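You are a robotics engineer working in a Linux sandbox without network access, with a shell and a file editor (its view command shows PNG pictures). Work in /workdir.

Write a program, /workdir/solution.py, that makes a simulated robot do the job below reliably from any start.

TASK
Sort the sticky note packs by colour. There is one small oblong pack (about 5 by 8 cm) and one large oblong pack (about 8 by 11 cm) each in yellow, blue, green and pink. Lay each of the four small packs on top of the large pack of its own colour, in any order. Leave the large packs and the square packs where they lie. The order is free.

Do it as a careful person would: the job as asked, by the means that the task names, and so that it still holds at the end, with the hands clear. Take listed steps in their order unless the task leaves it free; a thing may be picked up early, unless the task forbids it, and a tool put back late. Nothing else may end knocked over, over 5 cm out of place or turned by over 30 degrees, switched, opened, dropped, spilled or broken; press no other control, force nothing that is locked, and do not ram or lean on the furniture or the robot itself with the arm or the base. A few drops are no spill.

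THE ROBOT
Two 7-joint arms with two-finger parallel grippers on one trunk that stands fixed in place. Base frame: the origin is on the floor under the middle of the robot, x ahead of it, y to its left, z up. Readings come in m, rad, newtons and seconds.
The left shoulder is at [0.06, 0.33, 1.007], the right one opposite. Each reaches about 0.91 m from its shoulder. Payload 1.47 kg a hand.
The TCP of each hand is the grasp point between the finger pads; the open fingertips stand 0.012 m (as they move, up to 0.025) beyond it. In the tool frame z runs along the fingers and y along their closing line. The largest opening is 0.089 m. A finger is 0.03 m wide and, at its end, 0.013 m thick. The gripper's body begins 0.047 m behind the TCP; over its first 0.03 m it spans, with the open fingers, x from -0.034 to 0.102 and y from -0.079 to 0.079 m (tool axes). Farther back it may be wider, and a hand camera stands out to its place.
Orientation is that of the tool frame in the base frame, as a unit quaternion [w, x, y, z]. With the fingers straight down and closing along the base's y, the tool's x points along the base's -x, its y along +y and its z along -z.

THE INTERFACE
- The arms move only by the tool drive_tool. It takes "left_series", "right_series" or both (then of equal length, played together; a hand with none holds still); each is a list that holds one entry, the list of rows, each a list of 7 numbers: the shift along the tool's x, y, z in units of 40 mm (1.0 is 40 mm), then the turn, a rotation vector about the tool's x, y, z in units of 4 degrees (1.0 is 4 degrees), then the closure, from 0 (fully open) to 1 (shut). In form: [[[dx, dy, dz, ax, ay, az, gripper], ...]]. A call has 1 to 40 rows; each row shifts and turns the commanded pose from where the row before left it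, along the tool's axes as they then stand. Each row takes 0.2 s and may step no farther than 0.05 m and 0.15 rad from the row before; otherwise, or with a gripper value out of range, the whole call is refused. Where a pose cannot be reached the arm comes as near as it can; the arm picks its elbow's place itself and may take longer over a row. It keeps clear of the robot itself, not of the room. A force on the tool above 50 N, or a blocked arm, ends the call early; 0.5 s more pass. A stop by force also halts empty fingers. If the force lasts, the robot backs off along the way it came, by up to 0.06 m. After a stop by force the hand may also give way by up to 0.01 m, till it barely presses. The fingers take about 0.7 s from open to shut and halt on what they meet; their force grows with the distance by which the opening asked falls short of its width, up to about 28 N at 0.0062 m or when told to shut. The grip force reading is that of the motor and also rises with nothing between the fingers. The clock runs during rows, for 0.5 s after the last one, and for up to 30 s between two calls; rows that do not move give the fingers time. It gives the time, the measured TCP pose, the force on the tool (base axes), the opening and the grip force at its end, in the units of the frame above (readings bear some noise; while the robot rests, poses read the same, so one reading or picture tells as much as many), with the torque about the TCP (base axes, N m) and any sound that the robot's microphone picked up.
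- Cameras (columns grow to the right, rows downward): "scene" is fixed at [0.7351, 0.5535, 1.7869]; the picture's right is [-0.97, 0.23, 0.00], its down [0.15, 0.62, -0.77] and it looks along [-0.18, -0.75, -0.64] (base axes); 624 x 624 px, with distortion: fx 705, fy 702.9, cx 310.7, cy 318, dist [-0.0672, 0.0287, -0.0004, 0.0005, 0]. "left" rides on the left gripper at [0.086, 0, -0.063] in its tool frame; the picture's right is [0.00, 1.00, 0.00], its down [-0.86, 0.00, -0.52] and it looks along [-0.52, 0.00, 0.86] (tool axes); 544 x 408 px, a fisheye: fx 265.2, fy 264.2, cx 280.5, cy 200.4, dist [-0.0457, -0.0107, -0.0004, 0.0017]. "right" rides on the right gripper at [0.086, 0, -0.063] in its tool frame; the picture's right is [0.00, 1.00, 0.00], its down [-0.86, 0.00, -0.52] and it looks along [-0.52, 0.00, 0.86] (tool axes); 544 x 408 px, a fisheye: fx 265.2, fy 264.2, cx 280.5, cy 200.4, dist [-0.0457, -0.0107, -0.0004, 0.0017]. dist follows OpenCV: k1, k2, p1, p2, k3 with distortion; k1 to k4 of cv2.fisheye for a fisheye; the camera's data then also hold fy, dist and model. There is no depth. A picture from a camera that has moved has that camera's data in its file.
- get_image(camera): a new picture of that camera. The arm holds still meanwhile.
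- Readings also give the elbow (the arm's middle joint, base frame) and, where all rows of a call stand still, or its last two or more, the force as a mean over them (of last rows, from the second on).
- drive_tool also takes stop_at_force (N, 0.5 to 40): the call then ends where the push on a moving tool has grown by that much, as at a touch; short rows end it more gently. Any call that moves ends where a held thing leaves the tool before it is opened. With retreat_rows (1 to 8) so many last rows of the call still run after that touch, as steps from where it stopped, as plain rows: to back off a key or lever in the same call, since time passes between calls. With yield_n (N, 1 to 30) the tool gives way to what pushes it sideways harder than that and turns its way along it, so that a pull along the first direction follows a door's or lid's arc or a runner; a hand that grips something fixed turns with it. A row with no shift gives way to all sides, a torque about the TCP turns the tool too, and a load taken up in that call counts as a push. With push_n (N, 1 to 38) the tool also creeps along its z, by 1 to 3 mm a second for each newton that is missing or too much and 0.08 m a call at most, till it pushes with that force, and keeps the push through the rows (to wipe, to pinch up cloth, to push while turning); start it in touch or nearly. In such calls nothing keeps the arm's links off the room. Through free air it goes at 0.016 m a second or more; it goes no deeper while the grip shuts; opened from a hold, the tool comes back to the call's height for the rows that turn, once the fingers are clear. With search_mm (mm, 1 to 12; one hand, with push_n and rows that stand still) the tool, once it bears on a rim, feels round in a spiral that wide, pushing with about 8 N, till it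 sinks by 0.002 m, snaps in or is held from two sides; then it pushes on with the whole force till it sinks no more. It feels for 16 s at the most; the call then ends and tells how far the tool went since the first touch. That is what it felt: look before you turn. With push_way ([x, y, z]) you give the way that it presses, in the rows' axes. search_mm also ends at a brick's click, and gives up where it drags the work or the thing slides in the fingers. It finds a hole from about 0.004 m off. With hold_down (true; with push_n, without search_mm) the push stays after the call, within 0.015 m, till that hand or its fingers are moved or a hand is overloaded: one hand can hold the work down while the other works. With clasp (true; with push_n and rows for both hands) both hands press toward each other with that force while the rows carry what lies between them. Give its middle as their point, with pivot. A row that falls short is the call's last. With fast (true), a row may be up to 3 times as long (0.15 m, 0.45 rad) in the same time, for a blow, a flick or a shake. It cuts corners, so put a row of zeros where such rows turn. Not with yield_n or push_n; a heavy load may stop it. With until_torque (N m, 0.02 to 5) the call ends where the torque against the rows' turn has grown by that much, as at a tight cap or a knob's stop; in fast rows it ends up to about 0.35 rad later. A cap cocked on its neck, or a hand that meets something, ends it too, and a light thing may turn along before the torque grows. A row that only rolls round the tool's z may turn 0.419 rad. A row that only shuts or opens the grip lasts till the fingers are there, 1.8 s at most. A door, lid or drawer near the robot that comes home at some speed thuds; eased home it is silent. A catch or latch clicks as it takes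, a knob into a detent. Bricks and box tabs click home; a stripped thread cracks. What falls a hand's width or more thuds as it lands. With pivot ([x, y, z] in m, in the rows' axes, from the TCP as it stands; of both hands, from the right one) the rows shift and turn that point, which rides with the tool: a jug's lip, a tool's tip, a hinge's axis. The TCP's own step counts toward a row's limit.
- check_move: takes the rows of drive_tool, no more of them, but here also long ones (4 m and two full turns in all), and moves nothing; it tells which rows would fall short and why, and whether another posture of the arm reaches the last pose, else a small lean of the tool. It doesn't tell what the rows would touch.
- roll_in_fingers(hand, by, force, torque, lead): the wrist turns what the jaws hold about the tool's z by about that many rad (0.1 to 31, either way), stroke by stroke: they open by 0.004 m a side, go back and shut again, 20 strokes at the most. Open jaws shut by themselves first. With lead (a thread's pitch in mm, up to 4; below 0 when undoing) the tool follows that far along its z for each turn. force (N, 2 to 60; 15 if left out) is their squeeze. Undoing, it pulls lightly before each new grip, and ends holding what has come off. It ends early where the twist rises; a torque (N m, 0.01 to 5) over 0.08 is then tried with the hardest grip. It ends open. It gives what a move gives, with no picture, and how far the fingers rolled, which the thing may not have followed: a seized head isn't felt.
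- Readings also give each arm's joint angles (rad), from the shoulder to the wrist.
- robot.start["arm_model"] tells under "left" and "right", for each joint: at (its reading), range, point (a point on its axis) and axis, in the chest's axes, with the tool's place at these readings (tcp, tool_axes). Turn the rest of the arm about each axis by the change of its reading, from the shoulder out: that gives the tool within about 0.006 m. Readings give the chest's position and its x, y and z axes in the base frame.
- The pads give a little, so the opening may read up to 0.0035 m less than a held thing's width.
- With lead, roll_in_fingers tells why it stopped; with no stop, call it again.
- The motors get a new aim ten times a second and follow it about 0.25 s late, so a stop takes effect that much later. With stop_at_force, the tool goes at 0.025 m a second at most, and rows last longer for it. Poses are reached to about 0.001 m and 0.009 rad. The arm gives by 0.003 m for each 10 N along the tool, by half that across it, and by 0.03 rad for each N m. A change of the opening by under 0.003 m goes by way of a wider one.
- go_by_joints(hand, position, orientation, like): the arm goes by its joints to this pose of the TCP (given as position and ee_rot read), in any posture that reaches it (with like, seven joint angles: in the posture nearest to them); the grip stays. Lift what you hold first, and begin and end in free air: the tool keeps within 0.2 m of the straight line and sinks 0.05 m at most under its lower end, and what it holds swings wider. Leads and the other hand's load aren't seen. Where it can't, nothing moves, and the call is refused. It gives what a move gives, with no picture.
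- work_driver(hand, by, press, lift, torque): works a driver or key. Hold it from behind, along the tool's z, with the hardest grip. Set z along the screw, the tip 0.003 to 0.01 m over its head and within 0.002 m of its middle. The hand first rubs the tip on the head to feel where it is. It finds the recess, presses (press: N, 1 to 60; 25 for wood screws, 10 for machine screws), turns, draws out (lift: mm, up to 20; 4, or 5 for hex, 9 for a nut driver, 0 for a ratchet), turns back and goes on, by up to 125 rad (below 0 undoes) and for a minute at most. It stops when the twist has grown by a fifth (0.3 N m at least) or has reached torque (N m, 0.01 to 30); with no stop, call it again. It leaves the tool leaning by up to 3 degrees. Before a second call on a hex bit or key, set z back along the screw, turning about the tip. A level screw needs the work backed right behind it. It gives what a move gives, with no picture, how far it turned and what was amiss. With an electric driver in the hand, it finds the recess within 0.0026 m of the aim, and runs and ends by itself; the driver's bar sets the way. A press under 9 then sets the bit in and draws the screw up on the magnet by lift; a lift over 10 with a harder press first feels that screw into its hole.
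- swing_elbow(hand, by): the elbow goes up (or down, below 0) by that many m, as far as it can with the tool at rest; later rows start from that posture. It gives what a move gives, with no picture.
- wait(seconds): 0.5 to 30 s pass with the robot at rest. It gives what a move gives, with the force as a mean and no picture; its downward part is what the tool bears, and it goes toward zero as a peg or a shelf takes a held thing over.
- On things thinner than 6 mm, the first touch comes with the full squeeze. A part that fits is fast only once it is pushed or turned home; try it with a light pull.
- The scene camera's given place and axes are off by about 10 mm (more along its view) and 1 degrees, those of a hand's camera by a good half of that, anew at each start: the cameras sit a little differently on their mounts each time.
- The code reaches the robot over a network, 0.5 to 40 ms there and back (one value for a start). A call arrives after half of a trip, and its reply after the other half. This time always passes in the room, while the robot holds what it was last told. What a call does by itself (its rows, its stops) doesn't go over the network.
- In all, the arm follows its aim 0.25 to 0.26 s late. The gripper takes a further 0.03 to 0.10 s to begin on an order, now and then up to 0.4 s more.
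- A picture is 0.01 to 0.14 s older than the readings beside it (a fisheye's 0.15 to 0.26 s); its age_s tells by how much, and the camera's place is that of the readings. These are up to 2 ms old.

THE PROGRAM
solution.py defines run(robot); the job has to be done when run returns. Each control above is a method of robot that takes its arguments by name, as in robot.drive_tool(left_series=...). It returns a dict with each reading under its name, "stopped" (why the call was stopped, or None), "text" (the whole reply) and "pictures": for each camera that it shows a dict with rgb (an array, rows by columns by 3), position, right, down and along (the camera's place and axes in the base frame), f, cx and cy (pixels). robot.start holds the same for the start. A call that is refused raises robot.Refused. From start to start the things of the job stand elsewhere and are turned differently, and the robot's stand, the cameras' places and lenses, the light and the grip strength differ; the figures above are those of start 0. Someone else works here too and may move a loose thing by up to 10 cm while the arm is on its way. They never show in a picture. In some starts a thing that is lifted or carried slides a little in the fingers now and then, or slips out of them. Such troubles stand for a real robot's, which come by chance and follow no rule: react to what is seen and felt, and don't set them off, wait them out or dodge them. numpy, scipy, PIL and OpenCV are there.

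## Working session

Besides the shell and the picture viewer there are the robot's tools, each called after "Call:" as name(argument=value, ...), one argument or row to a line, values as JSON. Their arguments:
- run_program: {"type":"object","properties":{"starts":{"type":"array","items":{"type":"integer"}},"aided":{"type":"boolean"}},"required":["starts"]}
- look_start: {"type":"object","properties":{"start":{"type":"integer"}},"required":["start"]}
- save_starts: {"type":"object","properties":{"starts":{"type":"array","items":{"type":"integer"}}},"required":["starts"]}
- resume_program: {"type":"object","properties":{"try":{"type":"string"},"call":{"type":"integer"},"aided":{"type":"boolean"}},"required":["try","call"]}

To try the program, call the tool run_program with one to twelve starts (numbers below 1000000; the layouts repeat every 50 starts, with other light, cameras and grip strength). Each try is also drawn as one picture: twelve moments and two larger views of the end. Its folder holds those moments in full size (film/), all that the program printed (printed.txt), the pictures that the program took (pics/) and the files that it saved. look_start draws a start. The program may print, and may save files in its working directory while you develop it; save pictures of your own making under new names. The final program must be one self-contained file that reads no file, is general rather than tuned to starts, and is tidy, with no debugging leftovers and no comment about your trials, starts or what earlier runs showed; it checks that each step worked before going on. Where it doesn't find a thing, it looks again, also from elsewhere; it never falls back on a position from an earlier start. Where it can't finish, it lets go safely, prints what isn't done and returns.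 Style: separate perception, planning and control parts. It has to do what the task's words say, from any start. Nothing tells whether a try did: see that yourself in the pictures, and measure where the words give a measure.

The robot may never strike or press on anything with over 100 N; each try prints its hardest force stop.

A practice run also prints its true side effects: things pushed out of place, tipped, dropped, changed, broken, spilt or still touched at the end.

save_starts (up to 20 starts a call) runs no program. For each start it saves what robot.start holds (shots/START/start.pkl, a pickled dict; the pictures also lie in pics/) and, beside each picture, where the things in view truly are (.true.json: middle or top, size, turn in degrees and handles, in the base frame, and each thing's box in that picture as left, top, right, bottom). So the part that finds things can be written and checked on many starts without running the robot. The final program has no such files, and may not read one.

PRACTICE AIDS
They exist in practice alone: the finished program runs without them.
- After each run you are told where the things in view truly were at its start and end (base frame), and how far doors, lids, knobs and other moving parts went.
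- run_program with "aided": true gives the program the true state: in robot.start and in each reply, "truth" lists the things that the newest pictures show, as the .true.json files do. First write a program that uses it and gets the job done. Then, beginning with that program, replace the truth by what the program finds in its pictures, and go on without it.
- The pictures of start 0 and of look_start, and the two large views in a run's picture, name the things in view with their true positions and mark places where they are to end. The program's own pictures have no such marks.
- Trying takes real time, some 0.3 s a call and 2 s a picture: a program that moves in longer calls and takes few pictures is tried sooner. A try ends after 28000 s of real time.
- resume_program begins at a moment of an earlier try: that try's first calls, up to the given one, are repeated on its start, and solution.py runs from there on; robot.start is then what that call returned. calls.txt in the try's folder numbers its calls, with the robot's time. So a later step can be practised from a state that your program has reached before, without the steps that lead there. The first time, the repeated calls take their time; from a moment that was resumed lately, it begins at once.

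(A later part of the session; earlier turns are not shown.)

```bash
cd /workdir; ls; wc -l src/*.py; ls shots | wc -l; cat build.sh; cat hook.py; df -h . | tail -1
```

```text
blue.pkl
build.sh
c_old.py
colstat.py
common.py
conf_a_0.pkl
conf_a_1.pkl
conf_b_0.pkl
conf_b_1.pkl
conf_c_0.pkl
conf_c_1.pkl
devlib.py
ed.py
exp_drop.py
explib.py
hook.py
mk.sh
mk_sk.py
mk_wb.py
mkset.py
mock.py
mont.py
o0.txt
o1.txt
pics
runs
setlib.py
shots
show.py
showz.py
sk0.pkl
sk1.pkl
solution.py
src
src_v1
src_v2
src_v3
src_v4
src_v5
src_v6
start0
t_164.py
t_164b.py
t_254.py
t_blue.py
t_cal.py
t_cal2.py
t_cal5.py
t_conf.py
t_conf2.py
t_dbg.py
t_detect.py
t_drop.py
t_elbow.py
t_expo.py
t_false.py
t_false2.py
t_glare.py
t_ik.py
t_j.py
t_lab.py
t_m.py
t_moves.py
t_own.py
t_park.py
t_park2.py
t_ph.py
t_plan.py
t_post.py
t_rim.py
t_sketch.py
t_slip.py
t_stand.py
t_sum.py
t_unm.py
t_v.py
t_wb.py
t_wb2.py
t_x.py
t_z.py
tr.sh
view
    67 src/a_head.py
   501 src/b_perception.py
   252 src/c_world.py
   625 src/d_planning.py
   608 src/e_control.py
  2053 total
230
#!/bin/sh
cd /workdir
cat src/[a-e]_*.py > solution.py
[ "$1" = dev ] && cat hook.py >> solution.py
python3 -c "import ast;ast.parse(open('solution.py').read())"


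# ---------------- development hook (never part of the final file) ----------------
import copy as _copy, pickle as _pickle, time as _time, traceback as _tb
_run = run
_CAP = 80
_T = open("trace.txt", "w")
_LOG = []
_S = dict(t=0.0, depth=0, truth=None, n=0, calls=0)
_SZ = {(0.109,0.079):'pink',(0.108,0.079):'green',(0.111,0.079):'blue',(0.104,0.079):'yellow',(0.079,0.059):'pink',(0.079,0.055):'blue'}
def _f(x):
    if isinstance(x, np.ndarray) and x.shape == (6,):
        return "[%.3f %.3f %.4f|%.0f %.0f %.0f]" % (*x[:3], *(x[3:] / DEG))
    if isinstance(x, np.ndarray): return str(x.round(3))
    if isinstance(x, Pack): return f"{x.kind}-{x.colour}{_f(x.pose)}"
    if isinstance(x, Arm): return x.hand
    if isinstance(x, Transfer): return f"Transfer({x.hand} L{x.grasp.grip.lean/DEG:.0f} p{(x.grasp.grip.pinch*1000).round(1)} op{x.opening} c{x.grasp.cost:.1f} {_f(x.pose)} spot={_f(x.spot)})"
    if isinstance(x, Slide): return f"Slide({x.hand} {_f(x.pose)}->{_f(x.end)})"
    if isinstance(x, View): return f"view#{getattr(x,'n','?')}"
    if isinstance(x, Grasp): return "grasp"
    if isinstance(x, (list, tuple)): return "[" + " ".join(_f(y) if not isinstance(y, Pack) else y.kind[:2] + y.colour[0] for y in x) + "]"
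    if isinstance(x, float): return f"{x:.4f}"
    return str(x)
def _say(s):
    _T.write(f"{_S['t']:6.1f} c{_S['calls']:<4d}" + " " * _S['depth'] + s + "\n"); _T.flush()
class _Proxy:
    def __init__(s, r): s.r = r; s.start = r.start; s.Refused = r.Refused
    def __getattr__(s, name):
        def call(**kw):
            _S['calls'] += 1
            rep = getattr(s.r, name)(**kw)
            _S['t'] = rep.get('time_s', _S['t'])
            if name == 'get_image': _S['truth'] = rep.get('truth'); _S['pic'] = rep['pictures'][kw['camera']]; _S['cam'] = kw['camera']
            if rep.get('stopped'): _say(f"! {name} stopped: {rep['stopped'][:90]}")
            if name == 'check_move' and 'fall short' in rep['text']: _say("! check: " + rep['text'][:300].replace("\n", " "))
            _LOG.append(('call', name, kw, {k: v for k, v in rep.items() if k not in ('pictures', 'truth')}))
            return rep
        return call
def _errors(packs):
    T = _S['truth']
    if not T: return ''
    T = T['things'] if isinstance(T, dict) else T
    out = []
    for p in packs:
        c = [t for t in T if 'sticky' in t['name'] and t['name'].split()[0] == p.kind]
        if not c: out.append(f"{p.kind[:2]}{p.colour[0]}?"); continue
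        t = min(c, key=lambda t: np.hypot(*(p.xy - t['centre'][:2])))
        out.append(f"{p.kind[:2]}{p.colour[0]}:{1000*np.hypot(*(p.xy - t['centre'][:2])):.0f}/{1000*(p.pose[2]-.005-t['centre'][2]):.0f}/{wrap(p.heading/DEG-t['yaw'],90):.0f}")
    return ' '.join(out)
def _trace(cls, name):
    f = getattr(cls, name)
    def g(self, *a, **k):
        _say(f"> {name}({', '.join([_f(x) for x in a] + [f'{n}={_f(v)}' for n, v in k.items()])})"); _S['depth'] += 1; t0 = _time.process_time()
        try:
            r = f(self, *a, **k)
        except Setback as e:
            _S['depth'] -= 1; _say(f"< {name} RAISED {e}"); raise
        _S['depth'] -= 1
        dt = _time.process_time() - t0
        if r is not None or dt > 5: _say(f"< {name} {_f(r)}" + (f" cpu{dt:.0f}" if dt > 2 else ""))
        return r
    setattr(cls, name, g)
_vi = View.__init__
def _vinit(self, picture, camera, tool=None, opening=None):
    if _S['n'] >= _CAP: raise RuntimeError("view cap")
    _vi(self, picture, camera, tool, opening); self.n = _S['n']; _S['n'] += 1
    _LOG.append(('view', self.n, dict(picture=picture, mount=camera.mount, tool=tool, opening=opening, truth=_S['truth'])))
View.__init__ = _vinit
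_up = World.update
def _update(self, view, held=()):
    before = _copy.deepcopy(self)
    r = _up(self, view, held)
    _LOG.append(('update', view.n, dict(before=before.__dict__ | dict(packs=[p.__dict__ for p in before.packs], shelf=before.shelf.__dict__), held=[p.__dict__ for p in held], after=[_copy.deepcopy(p.__dict__) for p in self.packs], mount=view.mount.__dict__)))
    gone = {(p.kind, p.colour) for p in before.packs if p.kind != 'square'} - {(p.kind, p.colour) for p in self.packs}
    _say(f"update view#{view.n} n={len(self.packs)} {_errors(list(r) + list(held)) or _f(r)}" + (f" GONE {gone}" if gone else ""))
    return r
World.update = _update
for _n in "travel park look_at calibrate sketch survey check_stack next_step descend slide pick look_in_hand carry bring_to_large lay_down release set_down_nearby sort".split(): _trace(Job, _n)
_trace(World, "recover")
_ji = Job.__init__
def _jinit(self, robot): _ji(self, robot); _S['job'] = self
Job.__init__ = _jinit
def run(robot):
    t0 = _time.process_time()
    try:
        _run(_Proxy(robot))
    except Exception:
        print(_tb.format_exc()[-1500:]); _say(_tb.format_exc())
    finally:
        w = _S['job'].world
        _say(f"height {w.height:.4f} " + " ".join(f"{h}:{np.round(a.camera.mount.turn,4)} {np.round(a.camera.mount.shift,4)} {a.camera.mount.bloom:.2f}" for h, a in _S['job'].arms.items()))
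        if w.shelf: _say(str({k: _f(v) for k, v in w.shelf.__dict__.items()}))
        for e in _LOG:
            if e[0] == 'view': e[2]['mount'] = dict(e[2]['mount'].__dict__)
        _pickle.dump(_LOG, open("log.pkl", "wb"))
        print(f"t={_S['t']:.0f}s cpu={_time.process_time()-t0:.0f}s calls={_S['calls']} views={_S['n']} h={w.height:.4f}")
/dev/vda        252G  4.5G   77G   6% /
```

```bash
cd /workdir; cat src/a_head.py src/b_perception.py | head -420
```

```text
"""Lay each small sticky note pack on the large pack of its own colour.

Perception  finds the packs and the shelf in the pictures and keeps a map of them.
Planning    picks hands, grasps and paths that are in reach and clear of the room.
Control     moves the arms, checks every step and recovers from slips.

Lengths are in m and angles in rad, in the base frame, unless noted.
"""
import itertools
from contextlib import suppress
from dataclasses import dataclass, replace

import cv2
import numpy as np
from scipy.optimize import least_squares, linprog
from scipy.spatial.transform import Rotation

HANDS = ("left", "right")
COLOURS = ("yellow", "blue", "green", "pink")
UP = np.array([0.0, 0.0, 1.0])
DEG = np.pi / 180

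# The packs: length and width of the coloured top, thickness, and how far the wrapper stands out.
SIZES = {"small": (0.076, 0.051), "square": (0.076, 0.076), "large": (0.102, 0.076)}
THICKNESS = 0.010
WRAPPER = 0.002
BACKING = 0.007
NOMINAL_COUNTER_HEIGHT = 0.92

# The gripper, in the tool frame.
MAX_OPENING = 0.089
FINGER_HALF_WIDTH = 0.015
FINGER_THICKNESS = 0.013
GRIP_WIDTH = SIZES["small"][1] + 2 * WRAPPER


def wrap(angle, period=2 * np.pi):
    return (angle + period / 2) % period - period / 2


def direction(angle):
    return np.array([np.cos(angle), np.sin(angle)])


def bearing(vector):
    return np.arctan2(vector[..., 1], vector[..., 0])


def turned(heading, roll=0.0, pitch=0.0):
    """Axes turned about the vertical, then about their own x, then about their own y."""
    angles = np.array(np.broadcast_arrays(heading, roll, pitch), float)
    (ch, cr, cp), (sh, sr, sp) = np.cos(angles), np.sin(angles)
    axes = np.array([[ch * cp - sh * sr * sp, -sh * cr, ch * sp + sh * sr * cp],
                     [sh * cp + ch * sr * sp, ch * cr, sh * sp - ch * sr * cp],
                     [-cr * sp, sr, cr * cp]])
    return axes.transpose(*range(2, axes.ndim), 0, 1)


def fingertip_reach(opening):
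    """How far the fingertips stand beyond the TCP; they swing forward as they close."""
    link = 0.055
    sine = 0.645 - (MAX_OPENING - opening) / 2 / link
    return 0.0125 + link * (np.sqrt(1 - sine ** 2) - 0.764)


def box_points(xs, ys, zs):
    return np.array(list(itertools.product(xs, ys, zs)), float)


# ======================================================================================
# Perception
# ======================================================================================

OTHER, GLARE, UNSEEN = len(COLOURS), len(COLOURS) + 1, len(COLOURS) + 2
LABELS = {**{colour: index for index, colour in enumerate(COLOURS)}, "white": GLARE}
OVEREXPOSED = 0.95
CORNER_SIGNS = np.array([[1, 1], [-1, 1], [-1, -1], [1, -1]], float)


@dataclass(eq=False)
class Pack:
    """A pack; its pose is the middle of its top face, then heading, roll and pitch."""
    colour: str
    kind: str
    pose: np.ndarray
    grain: float = np.inf       # size of a pixel on it in the picture that gave the pose
    dragged: float = 0.0        # how far other packs have been slid over it

    @property
    def xy(self):
        return self.pose[:2]

    @property
    def heading(self):
        return self.pose[3]

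    @property
    def axes(self):
        return turned(*self.pose[3:])

    @property
    def half(self):
        return np.array(SIZES[self.kind]) / 2

    def on_top(self, local):
        """Points of the top face's plane, given along the pack's length and width."""
        return self.pose[:3] + local @ self.axes[:, :2].T

    def corners(self, margin=0.0):
        return self.on_top(CORNER_SIGNS * (self.half + margin))

    def grid(self, inset=0.004, count=9):
        steps = np.linspace(-1, 1, count)
        return self.on_top(np.array(list(itertools.product(steps, steps))) * (self.half - inset))

    def local(self, points):
        """Points in the pack's own frame."""
        return (points - self.pose[:3]) @ self.axes

    def at(self, pose):
        return replace(self, pose=np.array(pose, float))

    def twin_of(self, other):
        """Whether both must be the same pack; only the square ones come more than once in a colour."""
        alike = (self.kind, self.colour) == (other.kind, other.colour)
        return alike and (self.kind != "square" or np.linalg.norm(self.xy - other.xy) < 0.06)

    def clashes_with(self, other):
        """Whether both would take up the same room; only small packs ever lie on others."""
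        return "small" not in (self.kind, other.kind) and len(self.overlap(other, -0.005)) > 0

    def overlap(self, other, margin=0.0):
        """Corners of the area that both packs cover, seen from above."""
        if np.linalg.norm(self.xy - other.xy) > 0.13 + 2 * margin:
            return np.zeros((0, 2))
        polygon, border = (pack.corners(margin)[:, :2].tolist() for pack in (self, other))
        for (ax, ay), (bx, by) in zip(border, border[1:] + border[:1]):
            depths = [(bx - ax) * (y - ay) - (by - ay) * (x - ax) for x, y in polygon]
            corners, polygon = list(zip(polygon, depths)), []
            for (p, p_depth), (q, q_depth) in zip(corners, corners[1:] + corners[:1]):
                if p_depth > 0:
                    polygon.append(p)
                if (p_depth > 0) != (q_depth > 0):
                    polygon.append([a + (b - a) * p_depth / (p_depth - q_depth) for a, b in zip(p, q)])
        return np.reshape(polygon, (-1, 2))


def to_hsv(rgb):
    return cv2.split(cv2.cvtColor(rgb, cv2.COLOR_RGB2HSV))


def label_pixels(rgb):
    """The pack colour, OTHER or GLARE, for each pixel of a white-balanced picture."""
    hue, saturation, value = to_hsv(cv2.GaussianBlur(rgb, (3, 3), 0.7))
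    chroma = saturation * value
    labels = np.where(value > 0.78, GLARE, OTHER).astype(np.uint8)
    rules = {
        "green": (hue > 62) & (hue < 150) & (saturation > 0.11) & (chroma > 0.06),
        "yellow": (hue > 38) & (hue < 70) & (saturation > 0.33 + np.clip(hue - 58, 0, None) / 80) & (chroma > 0.11),
        "blue": (hue > 165) & (hue < 218) & (saturation > 0.16) & (chroma > np.interp(hue, (188, 204), (0.06, 0.105))),
        "pink": ((hue > 330) | (hue < 20)) & (saturation > 0.14) & (saturation < 0.56) & (chroma > 0.1),
    }
    overexposed_rules = {       # colours pale there, and yellow and green come to share one hue
        "green": (hue > 68) & (hue < 150) & (saturation > 0.08),
        "yellow": (hue > 38) & (hue < 66) & (saturation > 0.23),
        "blue": (hue > 165) & (hue < 218) & (saturation > 0.08),
        "pink": ((hue > 330) | (hue < 20)) & (saturation > 0.08) & (saturation < 0.56),
    }
    for colour, rule in rules.items():
        labels[np.where(value > OVEREXPOSED, overexposed_rules[colour], rule & (value > 0.22))] = LABELS[colour]
    return labels


@dataclass(eq=False)
class Mount:
    """How a camera truly sits, against its given place, and how far bright edges bloom (px)."""
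    turn: tuple = (0.0, 0.0, 0.0)
    shift: tuple = (0.0, 0.0, 0.0)
    bloom: float = 0.0


class Camera:
    """What is known of a camera: its mount, and the colour cast and the highlights of its pictures so far."""

    def __init__(self):
        self.mount = Mount()
        self.casts, self.highlights = [], []

    def develop(self, rgb):
        """A picture with the cast of the greyish surfaces taken out, brightened if dim; clipped channels stay so."""
        rgb = rgb.astype(np.float32) / 255
        pixels = cv2.blur(rgb, (5, 5))[::4, ::4].reshape(-1, 3)
        top, low = pixels.max(1), pixels.min(1)
        grey = pixels[(top > 0.04) & (top < 0.9) & (top - low < 0.3 * top)]
        self.casts.append(np.median(grey / grey.mean(1, keepdims=True), axis=0) if len(grey) > 100 else np.ones(3))
        self.highlights.append(np.percentile(top, 97))
        balance = 1 + (1 / np.median(self.casts, axis=0) - 1) * np.clip((1 - rgb) / 0.12, 0, 1)
        gain = 0.7 / np.clip(np.median(self.highlights), 0.2, 0.7)
        return np.clip(rgb * balance * gain, 0, 1).astype(np.float32)


class View:
    """One picture with its camera's geometry."""

    def __init__(self, picture, camera, tool=None, opening=None):
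        self.camera = camera
        self.rgb = camera.develop(picture["rgb"])
        self.focal = np.array([picture["f"], picture.get("fy", picture["f"])], float)
        self.centre = np.array([picture["cx"], picture["cy"]], float)
        self.dist = np.array(picture.get("dist", np.zeros(5)), float)
        self.fisheye = picture.get("model") == "fisheye"
        self.given_place = np.array(picture["position"], float)
        u, _, vt = np.linalg.svd(np.array([picture["right"], picture["down"], picture["along"]]).T)
        self.given_axes = u @ vt
        self.set_mount(camera.mount)
        self.labels = label_pixels(self.rgb)
        if self.fisheye:
            self._hide_lens_rim()
        if tool is not None:
            self._hide_gripper(*tool, opening)

    def set_mount(self, mount):
        self.mount = mount
        self.axes = self.given_axes @ Rotation.from_rotvec(mount.turn).as_matrix()
        self.place = self.given_place + self.given_axes @ mount.shift

    def _hide_lens_rim(self):
        rows, columns = np.indices(self.labels.shape)
        radius = np.hypot(columns - self.centre[0], rows - self.centre[1])
        self.labels[radius > 0.97 * self.focal[0]] = UNSEEN

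    def _hide_gripper(self, position, axes, opening):
        inner, tip = opening / 2, fingertip_reach(opening)
        parts = [box_points([-0.038, 0.038], [y, y + 0.02], [-0.06, -0.036]) for y in np.arange(-0.06, 0.05, 0.02)]
        for side in (-1, 1):
            parts += [box_points([-0.016, 0.016], side * np.r_[inner, inner + 0.015], [-0.03, tip + 0.001]),
                      box_points([-0.02, 0.02], side * np.r_[inner - 0.004, inner + 0.03], [-0.045, tip - 0.03]),
                      box_points([-0.012, 0.012], side * np.r_[inner, 0.09], [-0.06, -0.025])]
        for part in parts:
            outline = cv2.convexHull(np.int32(self.project(position + part @ axes.T)))
            cv2.fillConvexPoly(self.labels, outline, UNSEEN)
            cv2.polylines(self.labels, [outline], True, UNSEEN, 3)

    def _distort(self, flat):
        k1, k2, p1, p2, k3 = self.dist
        x, y = flat[..., 0], flat[..., 1]
        r2 = x * x + y * y
        gain = 1 + r2 * (k1 + r2 * (k2 + r2 * k3))
        return np.stack([x * gain + 2 * p1 * x * y + p2 * (r2 + 2 * x * x),
                         y * gain + p1 * (r2 + 2 * y * y) + 2 * p2 * x * y], axis=-1)

    def _fisheye_gain(self, angle):
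        return np.polyval([*self.dist[3::-1], 1.0], angle ** 2)

    def project(self, points):
        seen = (points - self.place) @ self.axes
        if self.fisheye:
            radius = np.maximum(np.linalg.norm(seen[..., :2], axis=-1, keepdims=True), 1e-9)
            angle = np.minimum(np.arctan2(radius, seen[..., 2:]), 1.6)
            flat = seen[..., :2] / radius * angle * self._fisheye_gain(angle)
        else:
            flat = self._distort(np.clip(seen[..., :2] / np.maximum(seen[..., 2:], 1e-3), -1.5, 1.5))
        return flat * self.focal + self.centre

    def rays(self, pixels):
        """Unit rays through pixels, in the camera's own axes."""
        flat = (pixels - self.centre) / self.focal
        if self.fisheye:
            radius = np.maximum(np.linalg.norm(flat, axis=-1, keepdims=True), 1e-9)
            angle = radius
            for _ in range(10):
                angle = np.minimum(radius / self._fisheye_gain(angle), 1.6)
            return np.concatenate([flat / radius * np.sin(angle), np.cos(angle)], axis=-1)
        guess = flat
        for _ in range(10):
            guess = guess + flat - self._distort(guess)
        rays = np.concatenate([guess, np.ones_like(guess[..., :1])], axis=-1)
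        return rays / np.linalg.norm(rays, axis=-1, keepdims=True)

    def on_level(self, pixels, height):
        """Where the rays through pixels meet a level plane."""
        rays = self.rays(pixels) @ self.axes.T
        return self.place + rays * (height - self.place[2]) / np.minimum(rays[..., 2:], -0.02)

    def sample(self, points):
        """Colours and labels at points in space."""
        pixels = self.project(points).astype(np.float32)
        maps = pixels.reshape(-1, pixels.shape[-2], 2)
        colours = cv2.remap(self.rgb, maps, None, cv2.INTER_LINEAR, borderMode=cv2.BORDER_REPLICATE)
        labels = cv2.remap(self.labels, maps, None, cv2.INTER_NEAREST, borderValue=UNSEEN)
        return colours.reshape(points.shape), labels.reshape(points.shape[:-1])

    def grain(self, point):
        """Length that one pixel covers on a level surface at this point, the worse way."""
        offset = point - self.place
        return (offset @ offset) / max(-offset[2], 1e-3) / self.focal[0]


# ---- fitting a pack's pose to the edges of its top face ------------------------------

EDGE_SAMPLES = 10
# How far a fit may stray from its guess, for a pack that lies
FLAT = np.array([0.02, 0.02, 1e-4, 0.3, 1e-3, 1e-3])        # on the counter,
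PROPPED = np.array([0.02, 0.02, 5e-4, 0.3, 0.015, 0.015])   # on known packs,
LEVEL = np.array([0.05, 0.05, 0.008, 0.3, 0.012, 0.012])    # level at a doubtful height,
LEANING = np.array([0.02, 0.02, 0.003, 0.3, 0.07, 0.07])    # on something unknown,
GRIPPED = np.array([0.006, 0.006, 0.004, 0.02, 0.03, 0.1])  # or between the fingers.


@dataclass
class Edges:
    """Points found on a pack's outline in one view."""
    view: View
    rays: np.ndarray        # in the camera's axes
    sides: np.ndarray       # the side that each ray belongs to
    visible: np.ndarray     # how many samples of each side were in sight
    unbounded: np.ndarray   # points of the outline across which the pack's colour runs on without an edge

    def misfit(self, pack):
        """How far outside the pack's outline each point lies, in pixels."""
        corners = (pack.corners() - self.view.place) @ self.view.axes
        a, b = corners, corners[[1, 2, 3, 0]]
        normals = a[:, [1, 2, 0]] * b[:, [2, 0, 1]] - a[:, [2, 0, 1]] * b[:, [1, 2, 0]]
        normals /= np.sqrt((normals ** 2).sum(axis=1, keepdims=True))
        return np.sum(normals[self.sides] * self.rays, axis=1) * self.view.focal[0] - self.view.mount.bloom


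def find_edges(view, pack, reach, covers=()):
    """Search across each side of the top face, from the inside, for the first clear change of colour."""
    grain = np.linalg.norm(pack.pose[:3] - view.place) / view.focal[0]
    step = grain / 2
    count = int(max(reach / step, 4)) + 4
    across = np.arange(-count, count + 1) * step
    starts = CORNER_SIGNS * pack.half
    spans = np.roll(starts, -1, axis=0) - starts
    along = spans / np.linalg.norm(spans, axis=1, keepdims=True)
    outward = np.stack([along[:, 1], -along[:, 0]], axis=1)
    feet = starts[:, None] + np.linspace(0.08, 0.92, EDGE_SAMPLES)[None, :, None] * spans[:, None]
    lines = feet[:, :, None] + across[None, None, :, None] * outward[:, None, None]
    samples = [view.sample(pack.on_top(lines + shift * along[:, None, None])) for shift in (0, -0.0015, 0.0015)]
    colours, labels = np.mean([s[0] for s in samples], axis=0), samples[0][1]

    in_sight = (labels[:, :, count - 4:count + 5] != UNSEEN).all(axis=2)
    for cover in covers:
        in_sight &= ~hidden_by(view, cover, pack.on_top(feet))
    change = np.linalg.norm(colours[:, :, 2:] - colours[:, :, :-2], axis=3)
    change /= np.linalg.norm(colours[:, :, :count].mean(axis=2), axis=2)[..., None] + 0.05
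    middle = change[:, :, 1:-1]
    peaks = (middle >= change[:, :, :-2]) & (middle > change[:, :, 2:])
    peaks &= middle > np.maximum(0.3 * middle.max(axis=2, keepdims=True), 0.018)
    inside = np.isin(labels, (LABELS[pack.colour], GLARE))
    peaks[:, :, :2] = False
    peaks[:, :, 2:] &= inside[:, :, :-6] & (labels[:, :, 6:] != UNSEEN)

    sides, spots = np.nonzero(in_sight & peaks.any(axis=2))
    first = peaks[sides, spots].argmax(axis=1)
    before, peak, after = (change[sides, spots, first + k] for k in range(3))
    offset = across[first + 2] + step * (before - after) / (2 * (before - 2 * peak + after) - 1e-9)
    points = pack.on_top(feet[sides, spots] + offset[:, None] * outward[sides])
    rays = (points - view.place) @ view.axes
    rays /= np.linalg.norm(rays, axis=1, keepdims=True)
    unbounded = in_sight & ~peaks.any(axis=2) & (labels == LABELS[pack.colour]).all(axis=2)
    return Edges(view, rays, sides, in_sight.sum(axis=1), pack.on_top(feet[unbounded]))


def hidden_by(view, cover, points):
    """Which points the camera cannot see because another pack is in the way."""
    eye, targets = cover.local(view.place), cover.local(points)
    hidden = np.zeros(points.shape[:-1], bool)
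    for level in (0.0, -THICKNESS):
        share = (eye[2] - level) / np.maximum(eye[2] - targets[..., 2], 1e-6)
        crossing = eye[:2] + share[..., None] * (targets[..., :2] - eye[:2])
        hidden |= (share < 1.02) & (np.abs(crossing) < cover.half + 0.004).all(axis=-1)
    return hidden


class Fit:
    """A pack's pose together with the evidence for it."""

    def __init__(self, pack, edges):
        self.pack, self.edges = pack, edges
        pixel = np.linalg.norm(pack.pose[:3] - edges.view.place) / edges.view.focal[0]
        misfit = np.abs(edges.misfit(pack)) / np.hypot(1.1, 0.001 / pixel)
        self.supporting = edges.rays[misfit < 1] @ edges.view.axes.T
        support = np.bincount(edges.sides[misfit < 1], minlength=4)
        self.score = np.clip(1 - misfit ** 2, 0, None).sum() / max(edges.visible.sum(), 1)
        self.agreement = support.sum() / max(edges.visible.sum(), 1)
        # Firm: enough of the outline shows to fix the pose of a pack of known size.
        self.firm = self.agreement > 0.6 and (support >= 3).sum() >= 3 and support.sum() >= 18
        # Complete: all four sides show, so the size is beyond doubt too.
        self.complete = self.agreement > 0.7 and support.min() >= 3

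    def _beyond(self, rays, packs):
        """For each of the packs that has the same colour, how far outside its outline each ray passes."""
        place, alike = self.edges.view.place, [p for p in packs if p.colour == self.pack.colour]
        distances = np.zeros((len(alike), len(rays)))
        for row, other in zip(distances, alike):
            spots = place + rays * (other.pose[2] - place[2]) / rays[:, 2:]
            row[:] = (np.abs(other.local(spots)[:, :2]) - other.half).max(axis=1)
        return distances

    def stands_out_from(self, packs):
        """Whether the evidence is more than the outlines of other packs."""
        beyond = self._beyond(self.supporting, packs)
        return ((beyond < -0.003) | (beyond > BACKING)).all(axis=0).sum() >= 8

    def overflows(self, packs):
        """Whether the colour runs on past the outline with no other pack there, as on a part of a larger pack."""
        beyond = self._beyond(self.edges.unbounded - self.edges.view.place, packs)
        return (beyond > BACKING).all(axis=0).sum() >= 3


def softened(misfit, tolerance):
    """Residuals whose squares grow only slowly beyond the tolerance, so that stray edges count for little."""
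    return np.sign(misfit) * np.sqrt(np.log1p((misfit / tolerance) ** 2))


def fit_pack(view, guess, leeway, covers=(), reaches=(0.006, 0.003, 0.0015)):
    """Move a guessed pack until its outline lies on the edges in the picture."""
    pack = guess
```

```bash
cd /workdir; cat src/a_head.py src/b_perception.py | tail -n +421; cat src/c_world.py
```

```text
    for reach in reaches:
        edges = find_edges(view, pack, reach, covers)
        if len(edges.sides) < 8:
            break
        tolerance = max(0.5, 0.25 * reach / view.grain(pack.pose[:3]))

        def residuals(stray):
            return np.r_[softened(edges.misfit(guess.at(guess.pose + stray * leeway)), tolerance), stray]

        stray = least_squares(residuals, (pack.pose - guess.pose) / leeway, method="lm", max_nfev=100,
                              xtol=1e-4, ftol=1e-4).x
        pack = guess.at(guess.pose + stray * leeway)
    pack = replace(pack, grain=view.grain(pack.pose[:3]))
    return Fit(pack, edges)


# ---- searching for packs -------------------------------------------------------------

CELL = 0.0015


def level_grid(centre, height, half, cell, heading=0.0):
    steps = np.arange(-round(half / cell), round(half / cell) + 1) * cell
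    u, v = np.meshgrid(steps, steps)
    axes = turned(heading)
    return np.r_[centre[:2], height] + u[..., None] * axes[:, 0] + v[..., None] * axes[:, 1]


class Patch:
    """A part of a view, redrawn as seen from straight above, for finding rectangles of one colour."""

    def __init__(self, view, colour, centre, height, half):
        self.colour = colour
        self.points = level_grid(centre, height, half, CELL)
        self.rgb, self.labels = view.sample(self.points)
        self.own = self.labels == LABELS[colour]
        self.free = self.own.copy()                         # not yet put down to any pack
        self.fresh_edges = np.ones(self.own.shape, bool)    # not on the outline of a known pack
        self.view = view
        self.span = int(np.clip(round(view.grain(np.r_[centre[:2], height]) / CELL), 1, 3))

    def explain(self, pack):
        """Put down to a known pack the area that it covers in the picture."""
        top = pack.corners()
        outlines = []
        for corners in (top, np.r_[top, top - THICKNESS * pack.axes[:, 2]]):
            rays = corners - self.view.place
            spots = self.view.place + rays * (self.points[0, 0, 2] - self.view.place[2]) / rays[:, 2:]
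            outlines.append(cv2.convexHull(np.int32(np.round((spots - self.points[0, 0])[:, :2] / CELL))))
        mask = np.zeros(self.own.shape, np.uint8)
        cv2.fillConvexPoly(mask, outlines[1], 1)
        cv2.polylines(mask, outlines[1:], True, 1, 2 * self.span + 1)
        self.free &= mask == 0
        cv2.fillConvexPoly(mask, outlines[0], 0)
        cv2.polylines(mask, outlines, True, 1, 2 * self.span + 1)
        self.fresh_edges &= mask == 0

    def free_area(self):
        return cv2.erode(self.free.astype(np.uint8), np.ones((3, 3), np.uint8)).sum() * CELL ** 2

    def best_rectangle(self, kinds):
        """The pack whose outline best lies on edges and whose inside takes up most of the free colour."""
        size = self.own.shape[0]
        worth = np.select([self.own, self.labels == OTHER], [0.0, -1.5], -0.15)
        free_cells = np.clip(self.free.sum(), *(np.prod(SIZES[kind]) / CELL ** 2 for kind in ("small", "large")))
        layers = np.dstack([worth, self.fresh_edges, self.labels != UNSEEN, self.free]).astype(np.float32)
        brightness = np.linalg.norm(np.median(self.rgb[self.own], axis=0))
        best_score, best = 0.1, None
        for heading in np.arange(0, 90, 4) * DEG:
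            warp = cv2.getRotationMatrix2D(((size - 1) / 2,) * 2, heading / DEG, 1)
            rgb = cv2.warpAffine(self.rgb, warp, (size, size), borderMode=cv2.BORDER_REPLICATE)
            worth, fresh, seen, free = cv2.split(cv2.warpAffine(layers, warp, (size, size), borderValue=(-1, 0, 0, 0)))
            edges = []
            for axis in (1, 0):
                step = np.roll(rgb, self.span, axis) - np.roll(rgb, -self.span, axis)
                contrast = np.sqrt(np.einsum("ijk,ijk->ij", step, step)) / brightness
                edges.append(np.where(seen > 0.99, contrast / (contrast + 0.12) * (0.4 + 0.6 * fresh), 0.3))
            for kind, crosswise in itertools.product(kinds, (0, 1)):
                dx, dy = np.roll(np.round(np.array(SIZES[kind]) / 2 / CELL).astype(int), crosswise)
                upright = cv2.blur(edges[0].astype(np.float32), (1, 2 * dy - 3))
                level = cv2.blur(edges[1].astype(np.float32), (2 * dx - 3, 1))
                score = (np.roll(upright, dx, 1) + np.roll(upright, -dx, 1)
                         + np.roll(level, dy, 0) + np.roll(level, -dy, 0)) / 4
                score += cv2.blur(worth + free * np.float32(2.4 * dx * dy / free_cells), (2 * dx - 3, 2 * dy - 3))
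                score = score[dy:size - dy, dx:size - dx]
                row, column = np.unravel_index(score.argmax(), score.shape)
                if score[row, column] > best_score:
                    offset = (np.array([column + dx, row + dy, 0]) - [(size - 1) / 2, (size - 1) / 2, 0]) * CELL
                    middle = self.points[size // 2, size // 2] + turned(heading) @ offset
                    pose = np.r_[middle, heading + crosswise * np.pi / 2, 0, 0]
                    best_score, best = score[row, column], Pack(self.colour, kind, pose)
        return best


def colour_blobs(view, height, max_grain):
    """Colour, middle and half size of each patch of pack colour, or of white, that could lie on the counter."""
    for colour, label in LABELS.items():
        mask = cv2.morphologyEx(np.uint8(view.labels == label), cv2.MORPH_OPEN, np.ones((3, 3), np.uint8))
        for outline in cv2.findContours(mask, cv2.RETR_EXTERNAL, cv2.CHAIN_APPROX_NONE)[0]:
            spots = view.on_level(outline[:, 0].astype(float), height)
            low, high = spots.min(axis=0), spots.max(axis=0)
            middle, half = (low + high) / 2, (high - low).max() / 2
            area = cv2.contourArea(np.float32(spots[:, :2]))
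            if area > (2e-3 if colour == "white" else 5e-4) and half < 0.16 and view.grain(middle) < max_grain:
                yield colour, middle, half


def rim_colour(view, pack):
    """The colour of a pack whose top is overexposed to white, told by the dimmer rim round it; None if unclear."""
    corners = np.array([pack.corners(margin) for margin in np.linspace(-0.005, 0.005, 21)])
    rings = np.concatenate(np.linspace(corners, np.roll(corners, 1, axis=1), 14)[1:-1], axis=1)
    hue, saturation, value = to_hsv(view.sample(rings)[0])
    chroma = np.where(value < OVEREXPOSED, saturation * value, 0)
    hues = np.take_along_axis(hue, chroma.argmax(axis=0)[None], axis=0)[0, chroma.max(axis=0) > 0.07]
    greenish = hues[(hues > 38) & (hues < 130)]
    votes = {"pink": np.sum((hues > 335) | (hues < 20)), "blue": np.sum((hues > 165) & (hues < 220))}
    if len(greenish):
        top_saturation = np.median(to_hsv(view.sample(pack.grid()[None])[0])[1])
        votes["green" if np.median(greenish) > 58 + 40 * top_saturation else "yellow"] = len(greenish)
    colour = max(votes, key=votes.get)
    return colour if votes[colour] > 0.4 * rings.shape[1] else None


def detect_packs(view, height, known=(), max_grain=0.006):
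    """Fits of the packs in a view that the known ones do not account for."""
    found = []
    for colour, middle, half in colour_blobs(view, height, max_grain):
        patch = Patch(view, colour, middle, height, max(half + 0.03, 0.085))
        patch.free &= (np.abs(patch.points - middle)[..., :2] < half + 0.01).all(axis=2)
        for pack in [*known, *(fit.pack for fit in found)]:
            if np.linalg.norm(pack.xy - middle[:2]) < 0.3:
                patch.explain(pack)
        while patch.free_area() > 4e-4:
            area, guess = patch.free_area(), patch.best_rectangle(SIZES)
            if guess is not None and colour == "white":
                guess.colour = rim_colour(view, guess)
            if guess is None or guess.colour is None:
                break
            leeways = [LEVEL, LEANING] if guess.kind == "small" else [LEVEL]
            fits = (fit_pack(view, guess, leeway) for leeway in leeways)
            fit = next((fit for fit in fits if fit.complete), None)
            if fit is None:
                break
            patch.explain(fit.pack)
            if patch.free_area() > area - 3e-4:
                break
            found.append(fit)
    return found


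def merge_sightings(packs):
    """One pack for each thing seen; where sightings disagree, the sharpest one counts."""
    merged = []
    for pack in sorted(packs, key=lambda p: p.grain):
        rivals = [p for p in merged if p.colour == pack.colour]
        if not any(np.linalg.norm(p.xy - pack.xy) < 0.06 or p.kind == pack.kind != "square" for p in rivals):
            merged.append(pack)
    return merged


def calibrate(views, height, height_doubt):
    """The mount of a hand camera and the counter's height, from several views of the same flat packs."""
    sightings = [[fit.pack for fit in detect_packs(view, height + THICKNESS, max_grain=0.003)] for view in views]
    seen = merge_sightings(itertools.chain(*sightings))
    marks = [p for p in seen if not any(len(p.overlap(q, WRAPPER)) for q in seen if q is not p)]
    tracks = []
    for mark in marks:
        track = []
        for view, packs in zip(views, sightings):
            for pack in packs:
                if (pack.colour, pack.kind) == (mark.colour, mark.kind) and np.linalg.norm(pack.xy - mark.xy) < 0.04:
                    quarter_turns = round((mark.heading - pack.heading) / (np.pi / 2))
                    level = np.r_[pack.pose[:3], pack.heading + quarter_turns * np.pi / 2, 0, 0]
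                    track.append(fit_pack(view, pack.at(level), LEVEL).edges)
        if len(track) >= 2:
            tracks.append((mark, track))
    if len(tracks) < 2:
        return None
    doubt = np.r_[[0.012] * 3, [0.005] * 3, 0.3, height_doubt]

    def unpack(x):
        mount, level = Mount(*np.split(x[:6] * doubt[:6], 2), x[6] * doubt[6]), height + x[7] * doubt[7]
        for view in views:
            view.set_mount(mount)
        poses = [[*(mark.xy + 0.01 * stray[:2]), level + THICKNESS, mark.heading + 0.1 * stray[2], 0, 0]
                 for (mark, _), stray in zip(tracks, x[8:].reshape(-1, 3))]
        return mount, level, poses

    def misfit(x):
        packs = [mark.at(pose) for (mark, _), pose in zip(tracks, unpack(x)[2])]
        return np.concatenate([edges.misfit(pack) for pack, (_, track) in zip(packs, tracks) for edges in track])

    def residuals(x, tolerance):
        return np.r_[x[:8], softened(misfit(x), tolerance)]

    x = np.zeros(8 + 3 * len(tracks))
    for tolerance in (3.0, 0.6):
        x = least_squares(residuals, x, args=(tolerance,), max_nfev=30, ftol=1e-5).x
    return unpack(x)[:2] if np.median(np.abs(misfit(x))) < 0.6 else None


class Shelf:
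    """The fixtures round the packs, placed by the row of large packs that lies along the back panel.

    'Along' counts from the raised neighbouring shelf at the row's end, 'depth' from the back panel.
    """
    SAFE_DEPTH = 0.24       # a pack whose middle is within this depth lies well on the shelf
    FRONT = 0.33            # nothing of the shelving stands out farther than this
    STEP_HEIGHT = 0.052     # the neighbouring shelf,
    GOODS = (0.03, 0.125)   # how far back on it its goods begin, and their height
    DISPLAY_HEIGHT = 0.30   # what stands on the shelf beyond the packs

    def __init__(self, packs, doubt):
        self.doubt = doubt
        row = np.array([p.xy for p in packs if p.kind == "large"])
        along = self._line_through(row)
        middle = row.mean(axis=0)
        if sum((p.xy - middle) @ along for p in packs if p.kind != "large") < 0:
            along = -along
        inward = np.array([along[1], -along[0]])
        self.along_axis, self.inward = along, inward * np.sign(inward @ middle)
        corners = np.concatenate([p.corners(WRAPPER)[:, :2] for p in packs])
        self.panel = (corners @ self.inward).max()
        self.start = (corners @ along).min() - 0.008
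        self.length = max(self.along(corners).max(), *(self.along(p.xy) + 0.25 for p in packs if p.kind != "square"))
        outside = np.array([p.xy for p in packs if self.depth(p.xy) > self.SAFE_DEPTH + 0.02]).reshape(-1, 2)
        self.table_start = self.along(outside).min(initial=self.length)
        self.table_depth = self.depth(outside).max(initial=self.SAFE_DEPTH)

    @staticmethod
    def _line_through(points):
        """Direction of a row in which one pack may be out of line."""
        groups = [np.array(g) for g in itertools.combinations(points, min(3, len(points)))]
        fits = [np.linalg.svd(g - g.mean(axis=0))[1:] for g in groups]
        return min(fits, key=lambda fit: (fit[0][1] + 0.003) / fit[0][0])[1][0]

    @property
    def facing(self):
        return bearing(self.inward)

    def along(self, points):
        return points[..., :2] @ self.along_axis - self.start

    def depth(self, points):
        return self.panel - points[..., :2] @ self.inward

    def point(self, along, depth):
        return (self.start + along) * self.along_axis + (self.panel - depth) * self.inward

    def carries(self, points):
        """Whether a pack let go here would land on the shelf or on the table that joins it."""
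        along, depth = self.along(points), self.depth(points)
        on_table = (along > self.table_start - 0.005) & (depth < self.table_depth + 0.02)
        return (along > 0) & (along < self.length) & ((depth < self.SAFE_DEPTH) | on_table)

    def clearance(self, points, counter):
        """Distance of points from the back panel and from what stands at both ends of the shelf."""
        along, depth, height = self.along(points), self.depth(points), points[..., 2] - counter
        front = depth - self.FRONT
        step = np.maximum(along, height - self.STEP_HEIGHT)
        goods = np.maximum(along + self.GOODS[0], height - self.GOODS[1])
        display = np.maximum(self.length - along, height - self.DISPLAY_HEIGHT)
        return np.minimum(depth, np.maximum(front, np.minimum.reduce([step, goods, display]))) - self.doubt


class World:
    """The map: the counter's height, the shelf and the packs as last seen."""
    SHARP = 0.0026          # coarser views than this change nothing in the map

    def __init__(self):
        self.height = NOMINAL_COUNTER_HEIGHT
        self.shelf = None
        self.packs = []

    def find(self, kind, colour):
        return next((p for p in self.packs if (p.kind, p.colour) == (kind, colour)), None)

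    def others(self, pack):
        return [p for p in self.packs if p is not pack]

    def above(self, pack, among=None):
        """The packs that lie on this one."""
        among = self.others(pack) if among is None else among
        return [p for p in among if p.pose[2] > pack.pose[2] + 0.002 and len(p.overlap(pack))]

    def resting(self, pack, among, margin=WRAPPER):
        """The pack as it would settle at its place, on the counter and on the packs under it."""
        props = [np.c_[pack.corners(WRAPPER)[:, :2], np.full(4, self.height)]]
        for other in among if pack.kind == "small" else []:
            spots = pack.overlap(other, margin)
            normal = other.axes[:, 2]
            props.append(np.c_[spots, other.pose[2] - (spots - other.xy) @ normal[:2] / normal[2]])
        props = np.concatenate(props)
        if len(props) == 4:
            return pack.at([*pack.xy, self.height + THICKNESS, pack.heading, 0, 0])
        spots = (props[:, :2] - pack.xy) @ turned(pack.heading)[:2, :2]
        floor, slope_x, slope_y = linprog([1, 0, 0], -np.c_[np.ones(len(spots)), spots], -props[:, 2],
                                          bounds=(None, None)).x
        return pack.at([*pack.xy, floor + THICKNESS, pack.heading, np.arctan(slope_y), -np.arctan(slope_x)])

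    def refit(self, view, pack, among, held=()):
        """Fit a pack near its known place, allowing for what it lies on and what lies on it."""
        near = [p for p in among if np.linalg.norm(p.xy - pack.xy) < 0.15]
        covers = [p for p in near if p.kind == "small" and p.pose[2] > pack.pose[2] + 0.002]
        under = [p for p in near if p not in covers and len(p.overlap(pack, BACKING))]
        covers += held
        if pack.kind != "small":
            return fit_pack(view, self.resting(pack, []), FLAT, covers)
        fits = []
        for margin in (WRAPPER, 0.0, 0.004):        # the packs' true outlines are known only roughly
            guess = self.resting(fits[0].pack if fits and fits[0].firm else pack, under, margin)
            if all(np.abs(guess.pose - fit.pack.pose)[4:].max() > 0.035 for fit in fits):
                raised = guess.pose[2] > self.height + 1.1 * THICKNESS
                fits.append(fit_pack(view, guess, PROPPED if raised else FLAT, covers))
        best = max(fits, key=lambda fit: fit.score)
        for leeway in (LEANING, LEVEL):             # it may lie on something that is not in the map
            if best.score < 0.8:
                free = fit_pack(view, pack, leeway, covers)
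                best = free if free.complete and (free.score > best.score + 0.15 or not best.firm) else best
        return best

    def presence(self, view, pack, among, held=()):
        """The share of a pack's top that is in sight, and the shares of that with its own colour and with another."""
        points = pack.grid()
        labels = view.sample(points)[1]
        in_sight = labels != UNSEEN
        for cover in [*self.above(pack, among), *held]:
            in_sight &= ~hidden_by(view, cover, points)
        own = in_sight & np.isin(labels, (LABELS[pack.colour], GLARE))
        foreign = in_sight & (labels < OTHER) & ~own
        return in_sight.mean(), own.sum() / max(in_sight.sum(), 1), foreign.sum() / max(in_sight.sum(), 1)

    def is_there(self, view, fit, among, held=()):
        """Whether a fitted pack shows its colour, just within its outline; a small one also needs edges of its own."""
        _, own, foreign = self.presence(view, fit.pack, among, held)
        if fit.overflows([*among, *held]):
            return False
        if fit.pack.kind == "small":
            return own > 0.85 and fit.stands_out_from(among)
        return own > 0.1 and own + foreign > 0.85

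    def update(self, view, held=()):
        """Bring the map up to date with a view; returns the packs that it confirms."""
        confirmed, doubtful = [], []
        for pack in sorted(self.packs, key=lambda p: -p.pose[2]):
            others = self.others(pack)
            in_sight, own, foreign = self.presence(view, pack, others, held)
            if view.grain(pack.pose[:3]) > self.SHARP or in_sight < 0.3:
                continue
            fit = self.refit(view, pack, others, held)
            if fit.firm and self.is_there(view, fit, others, held):
                moved = np.linalg.norm(fit.pack.corners() - pack.corners(), axis=1).max() > 0.004
                if fit.pack.grain < (2.5 if moved else 1.3) * pack.grain:
                    pack.pose, pack.grain = fit.pack.pose, fit.pack.grain
                confirmed.append(pack)
            elif own < 0.1 or own + foreign < 0.8:      # another colour may be a pack that has come to lie on it
                self.packs.remove(pack)
            elif in_sight > 0.7:
                doubtful.append(pack)
        certain = [p for p in self.packs if p not in doubtful]
        for fit in detect_packs(view, self.height + THICKNESS, [*certain, *held], self.SHARP):
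            pack = next((p for p in doubtful if p.twin_of(fit.pack) and p not in confirmed), fit.pack)
            rest = [p for p in self.others(pack) if not (p in doubtful and p.clashes_with(fit.pack))]
            seen = self.refit(view, fit.pack, rest, held).pack
            if self.holds(seen) and not any(seen.twin_of(p) or seen.clashes_with(p) for p in [*rest, *held]):
                pack.pose, pack.grain = seen.pose, seen.grain
                self.packs = rest + [pack]
                confirmed.append(pack)
        return confirmed

    def holds(self, pack):
        """Whether a pack could lie at this place at all."""
        shelf = self.shelf
        return shelf.depth(pack.xy) > -shelf.doubt and shelf.along(pack.xy) > -shelf.doubt

    def recover(self, view, colour, near):
        """Find a small pack that lies partly or wholly on other packs, even on its own colour."""
        fits = []
        for lift in (0.003, 0.010):
            patch = Patch(view, colour, near, self.height + THICKNESS + lift, 0.16)
            if patch.own.sum() * CELL ** 2 < 0.002:
                continue
            for pack in self.packs:
                if np.linalg.norm(pack.xy - near[:2]) < 0.25:
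                    patch.explain(pack)
            guess = patch.best_rectangle(["small"])
            if guess is not None:
                fits.append(self.refit(view, self.resting(guess, self.packs), self.packs))
        fits = [fit for fit in fits if fit.complete and self.holds(fit.pack) and self.is_there(view, fit, self.packs)]
        if fits:
            self.packs.append(max(fits, key=lambda fit: fit.agreement).pack)
        return bool(fits)

    def stack_error(self, colour):
        """How far the small pack's middle is from the large one's; infinite unless it lies flat on it."""
        small, large = self.find("small", colour), self.find("large", colour)
        if small is None or large is None:
            return np.inf
        flat = abs(small.pose[2] - large.pose[2] - THICKNESS) < 0.005 and small.axes[2, 2] > np.cos(7 * DEG)
        return np.linalg.norm(small.xy - large.xy) if flat else np.inf
```

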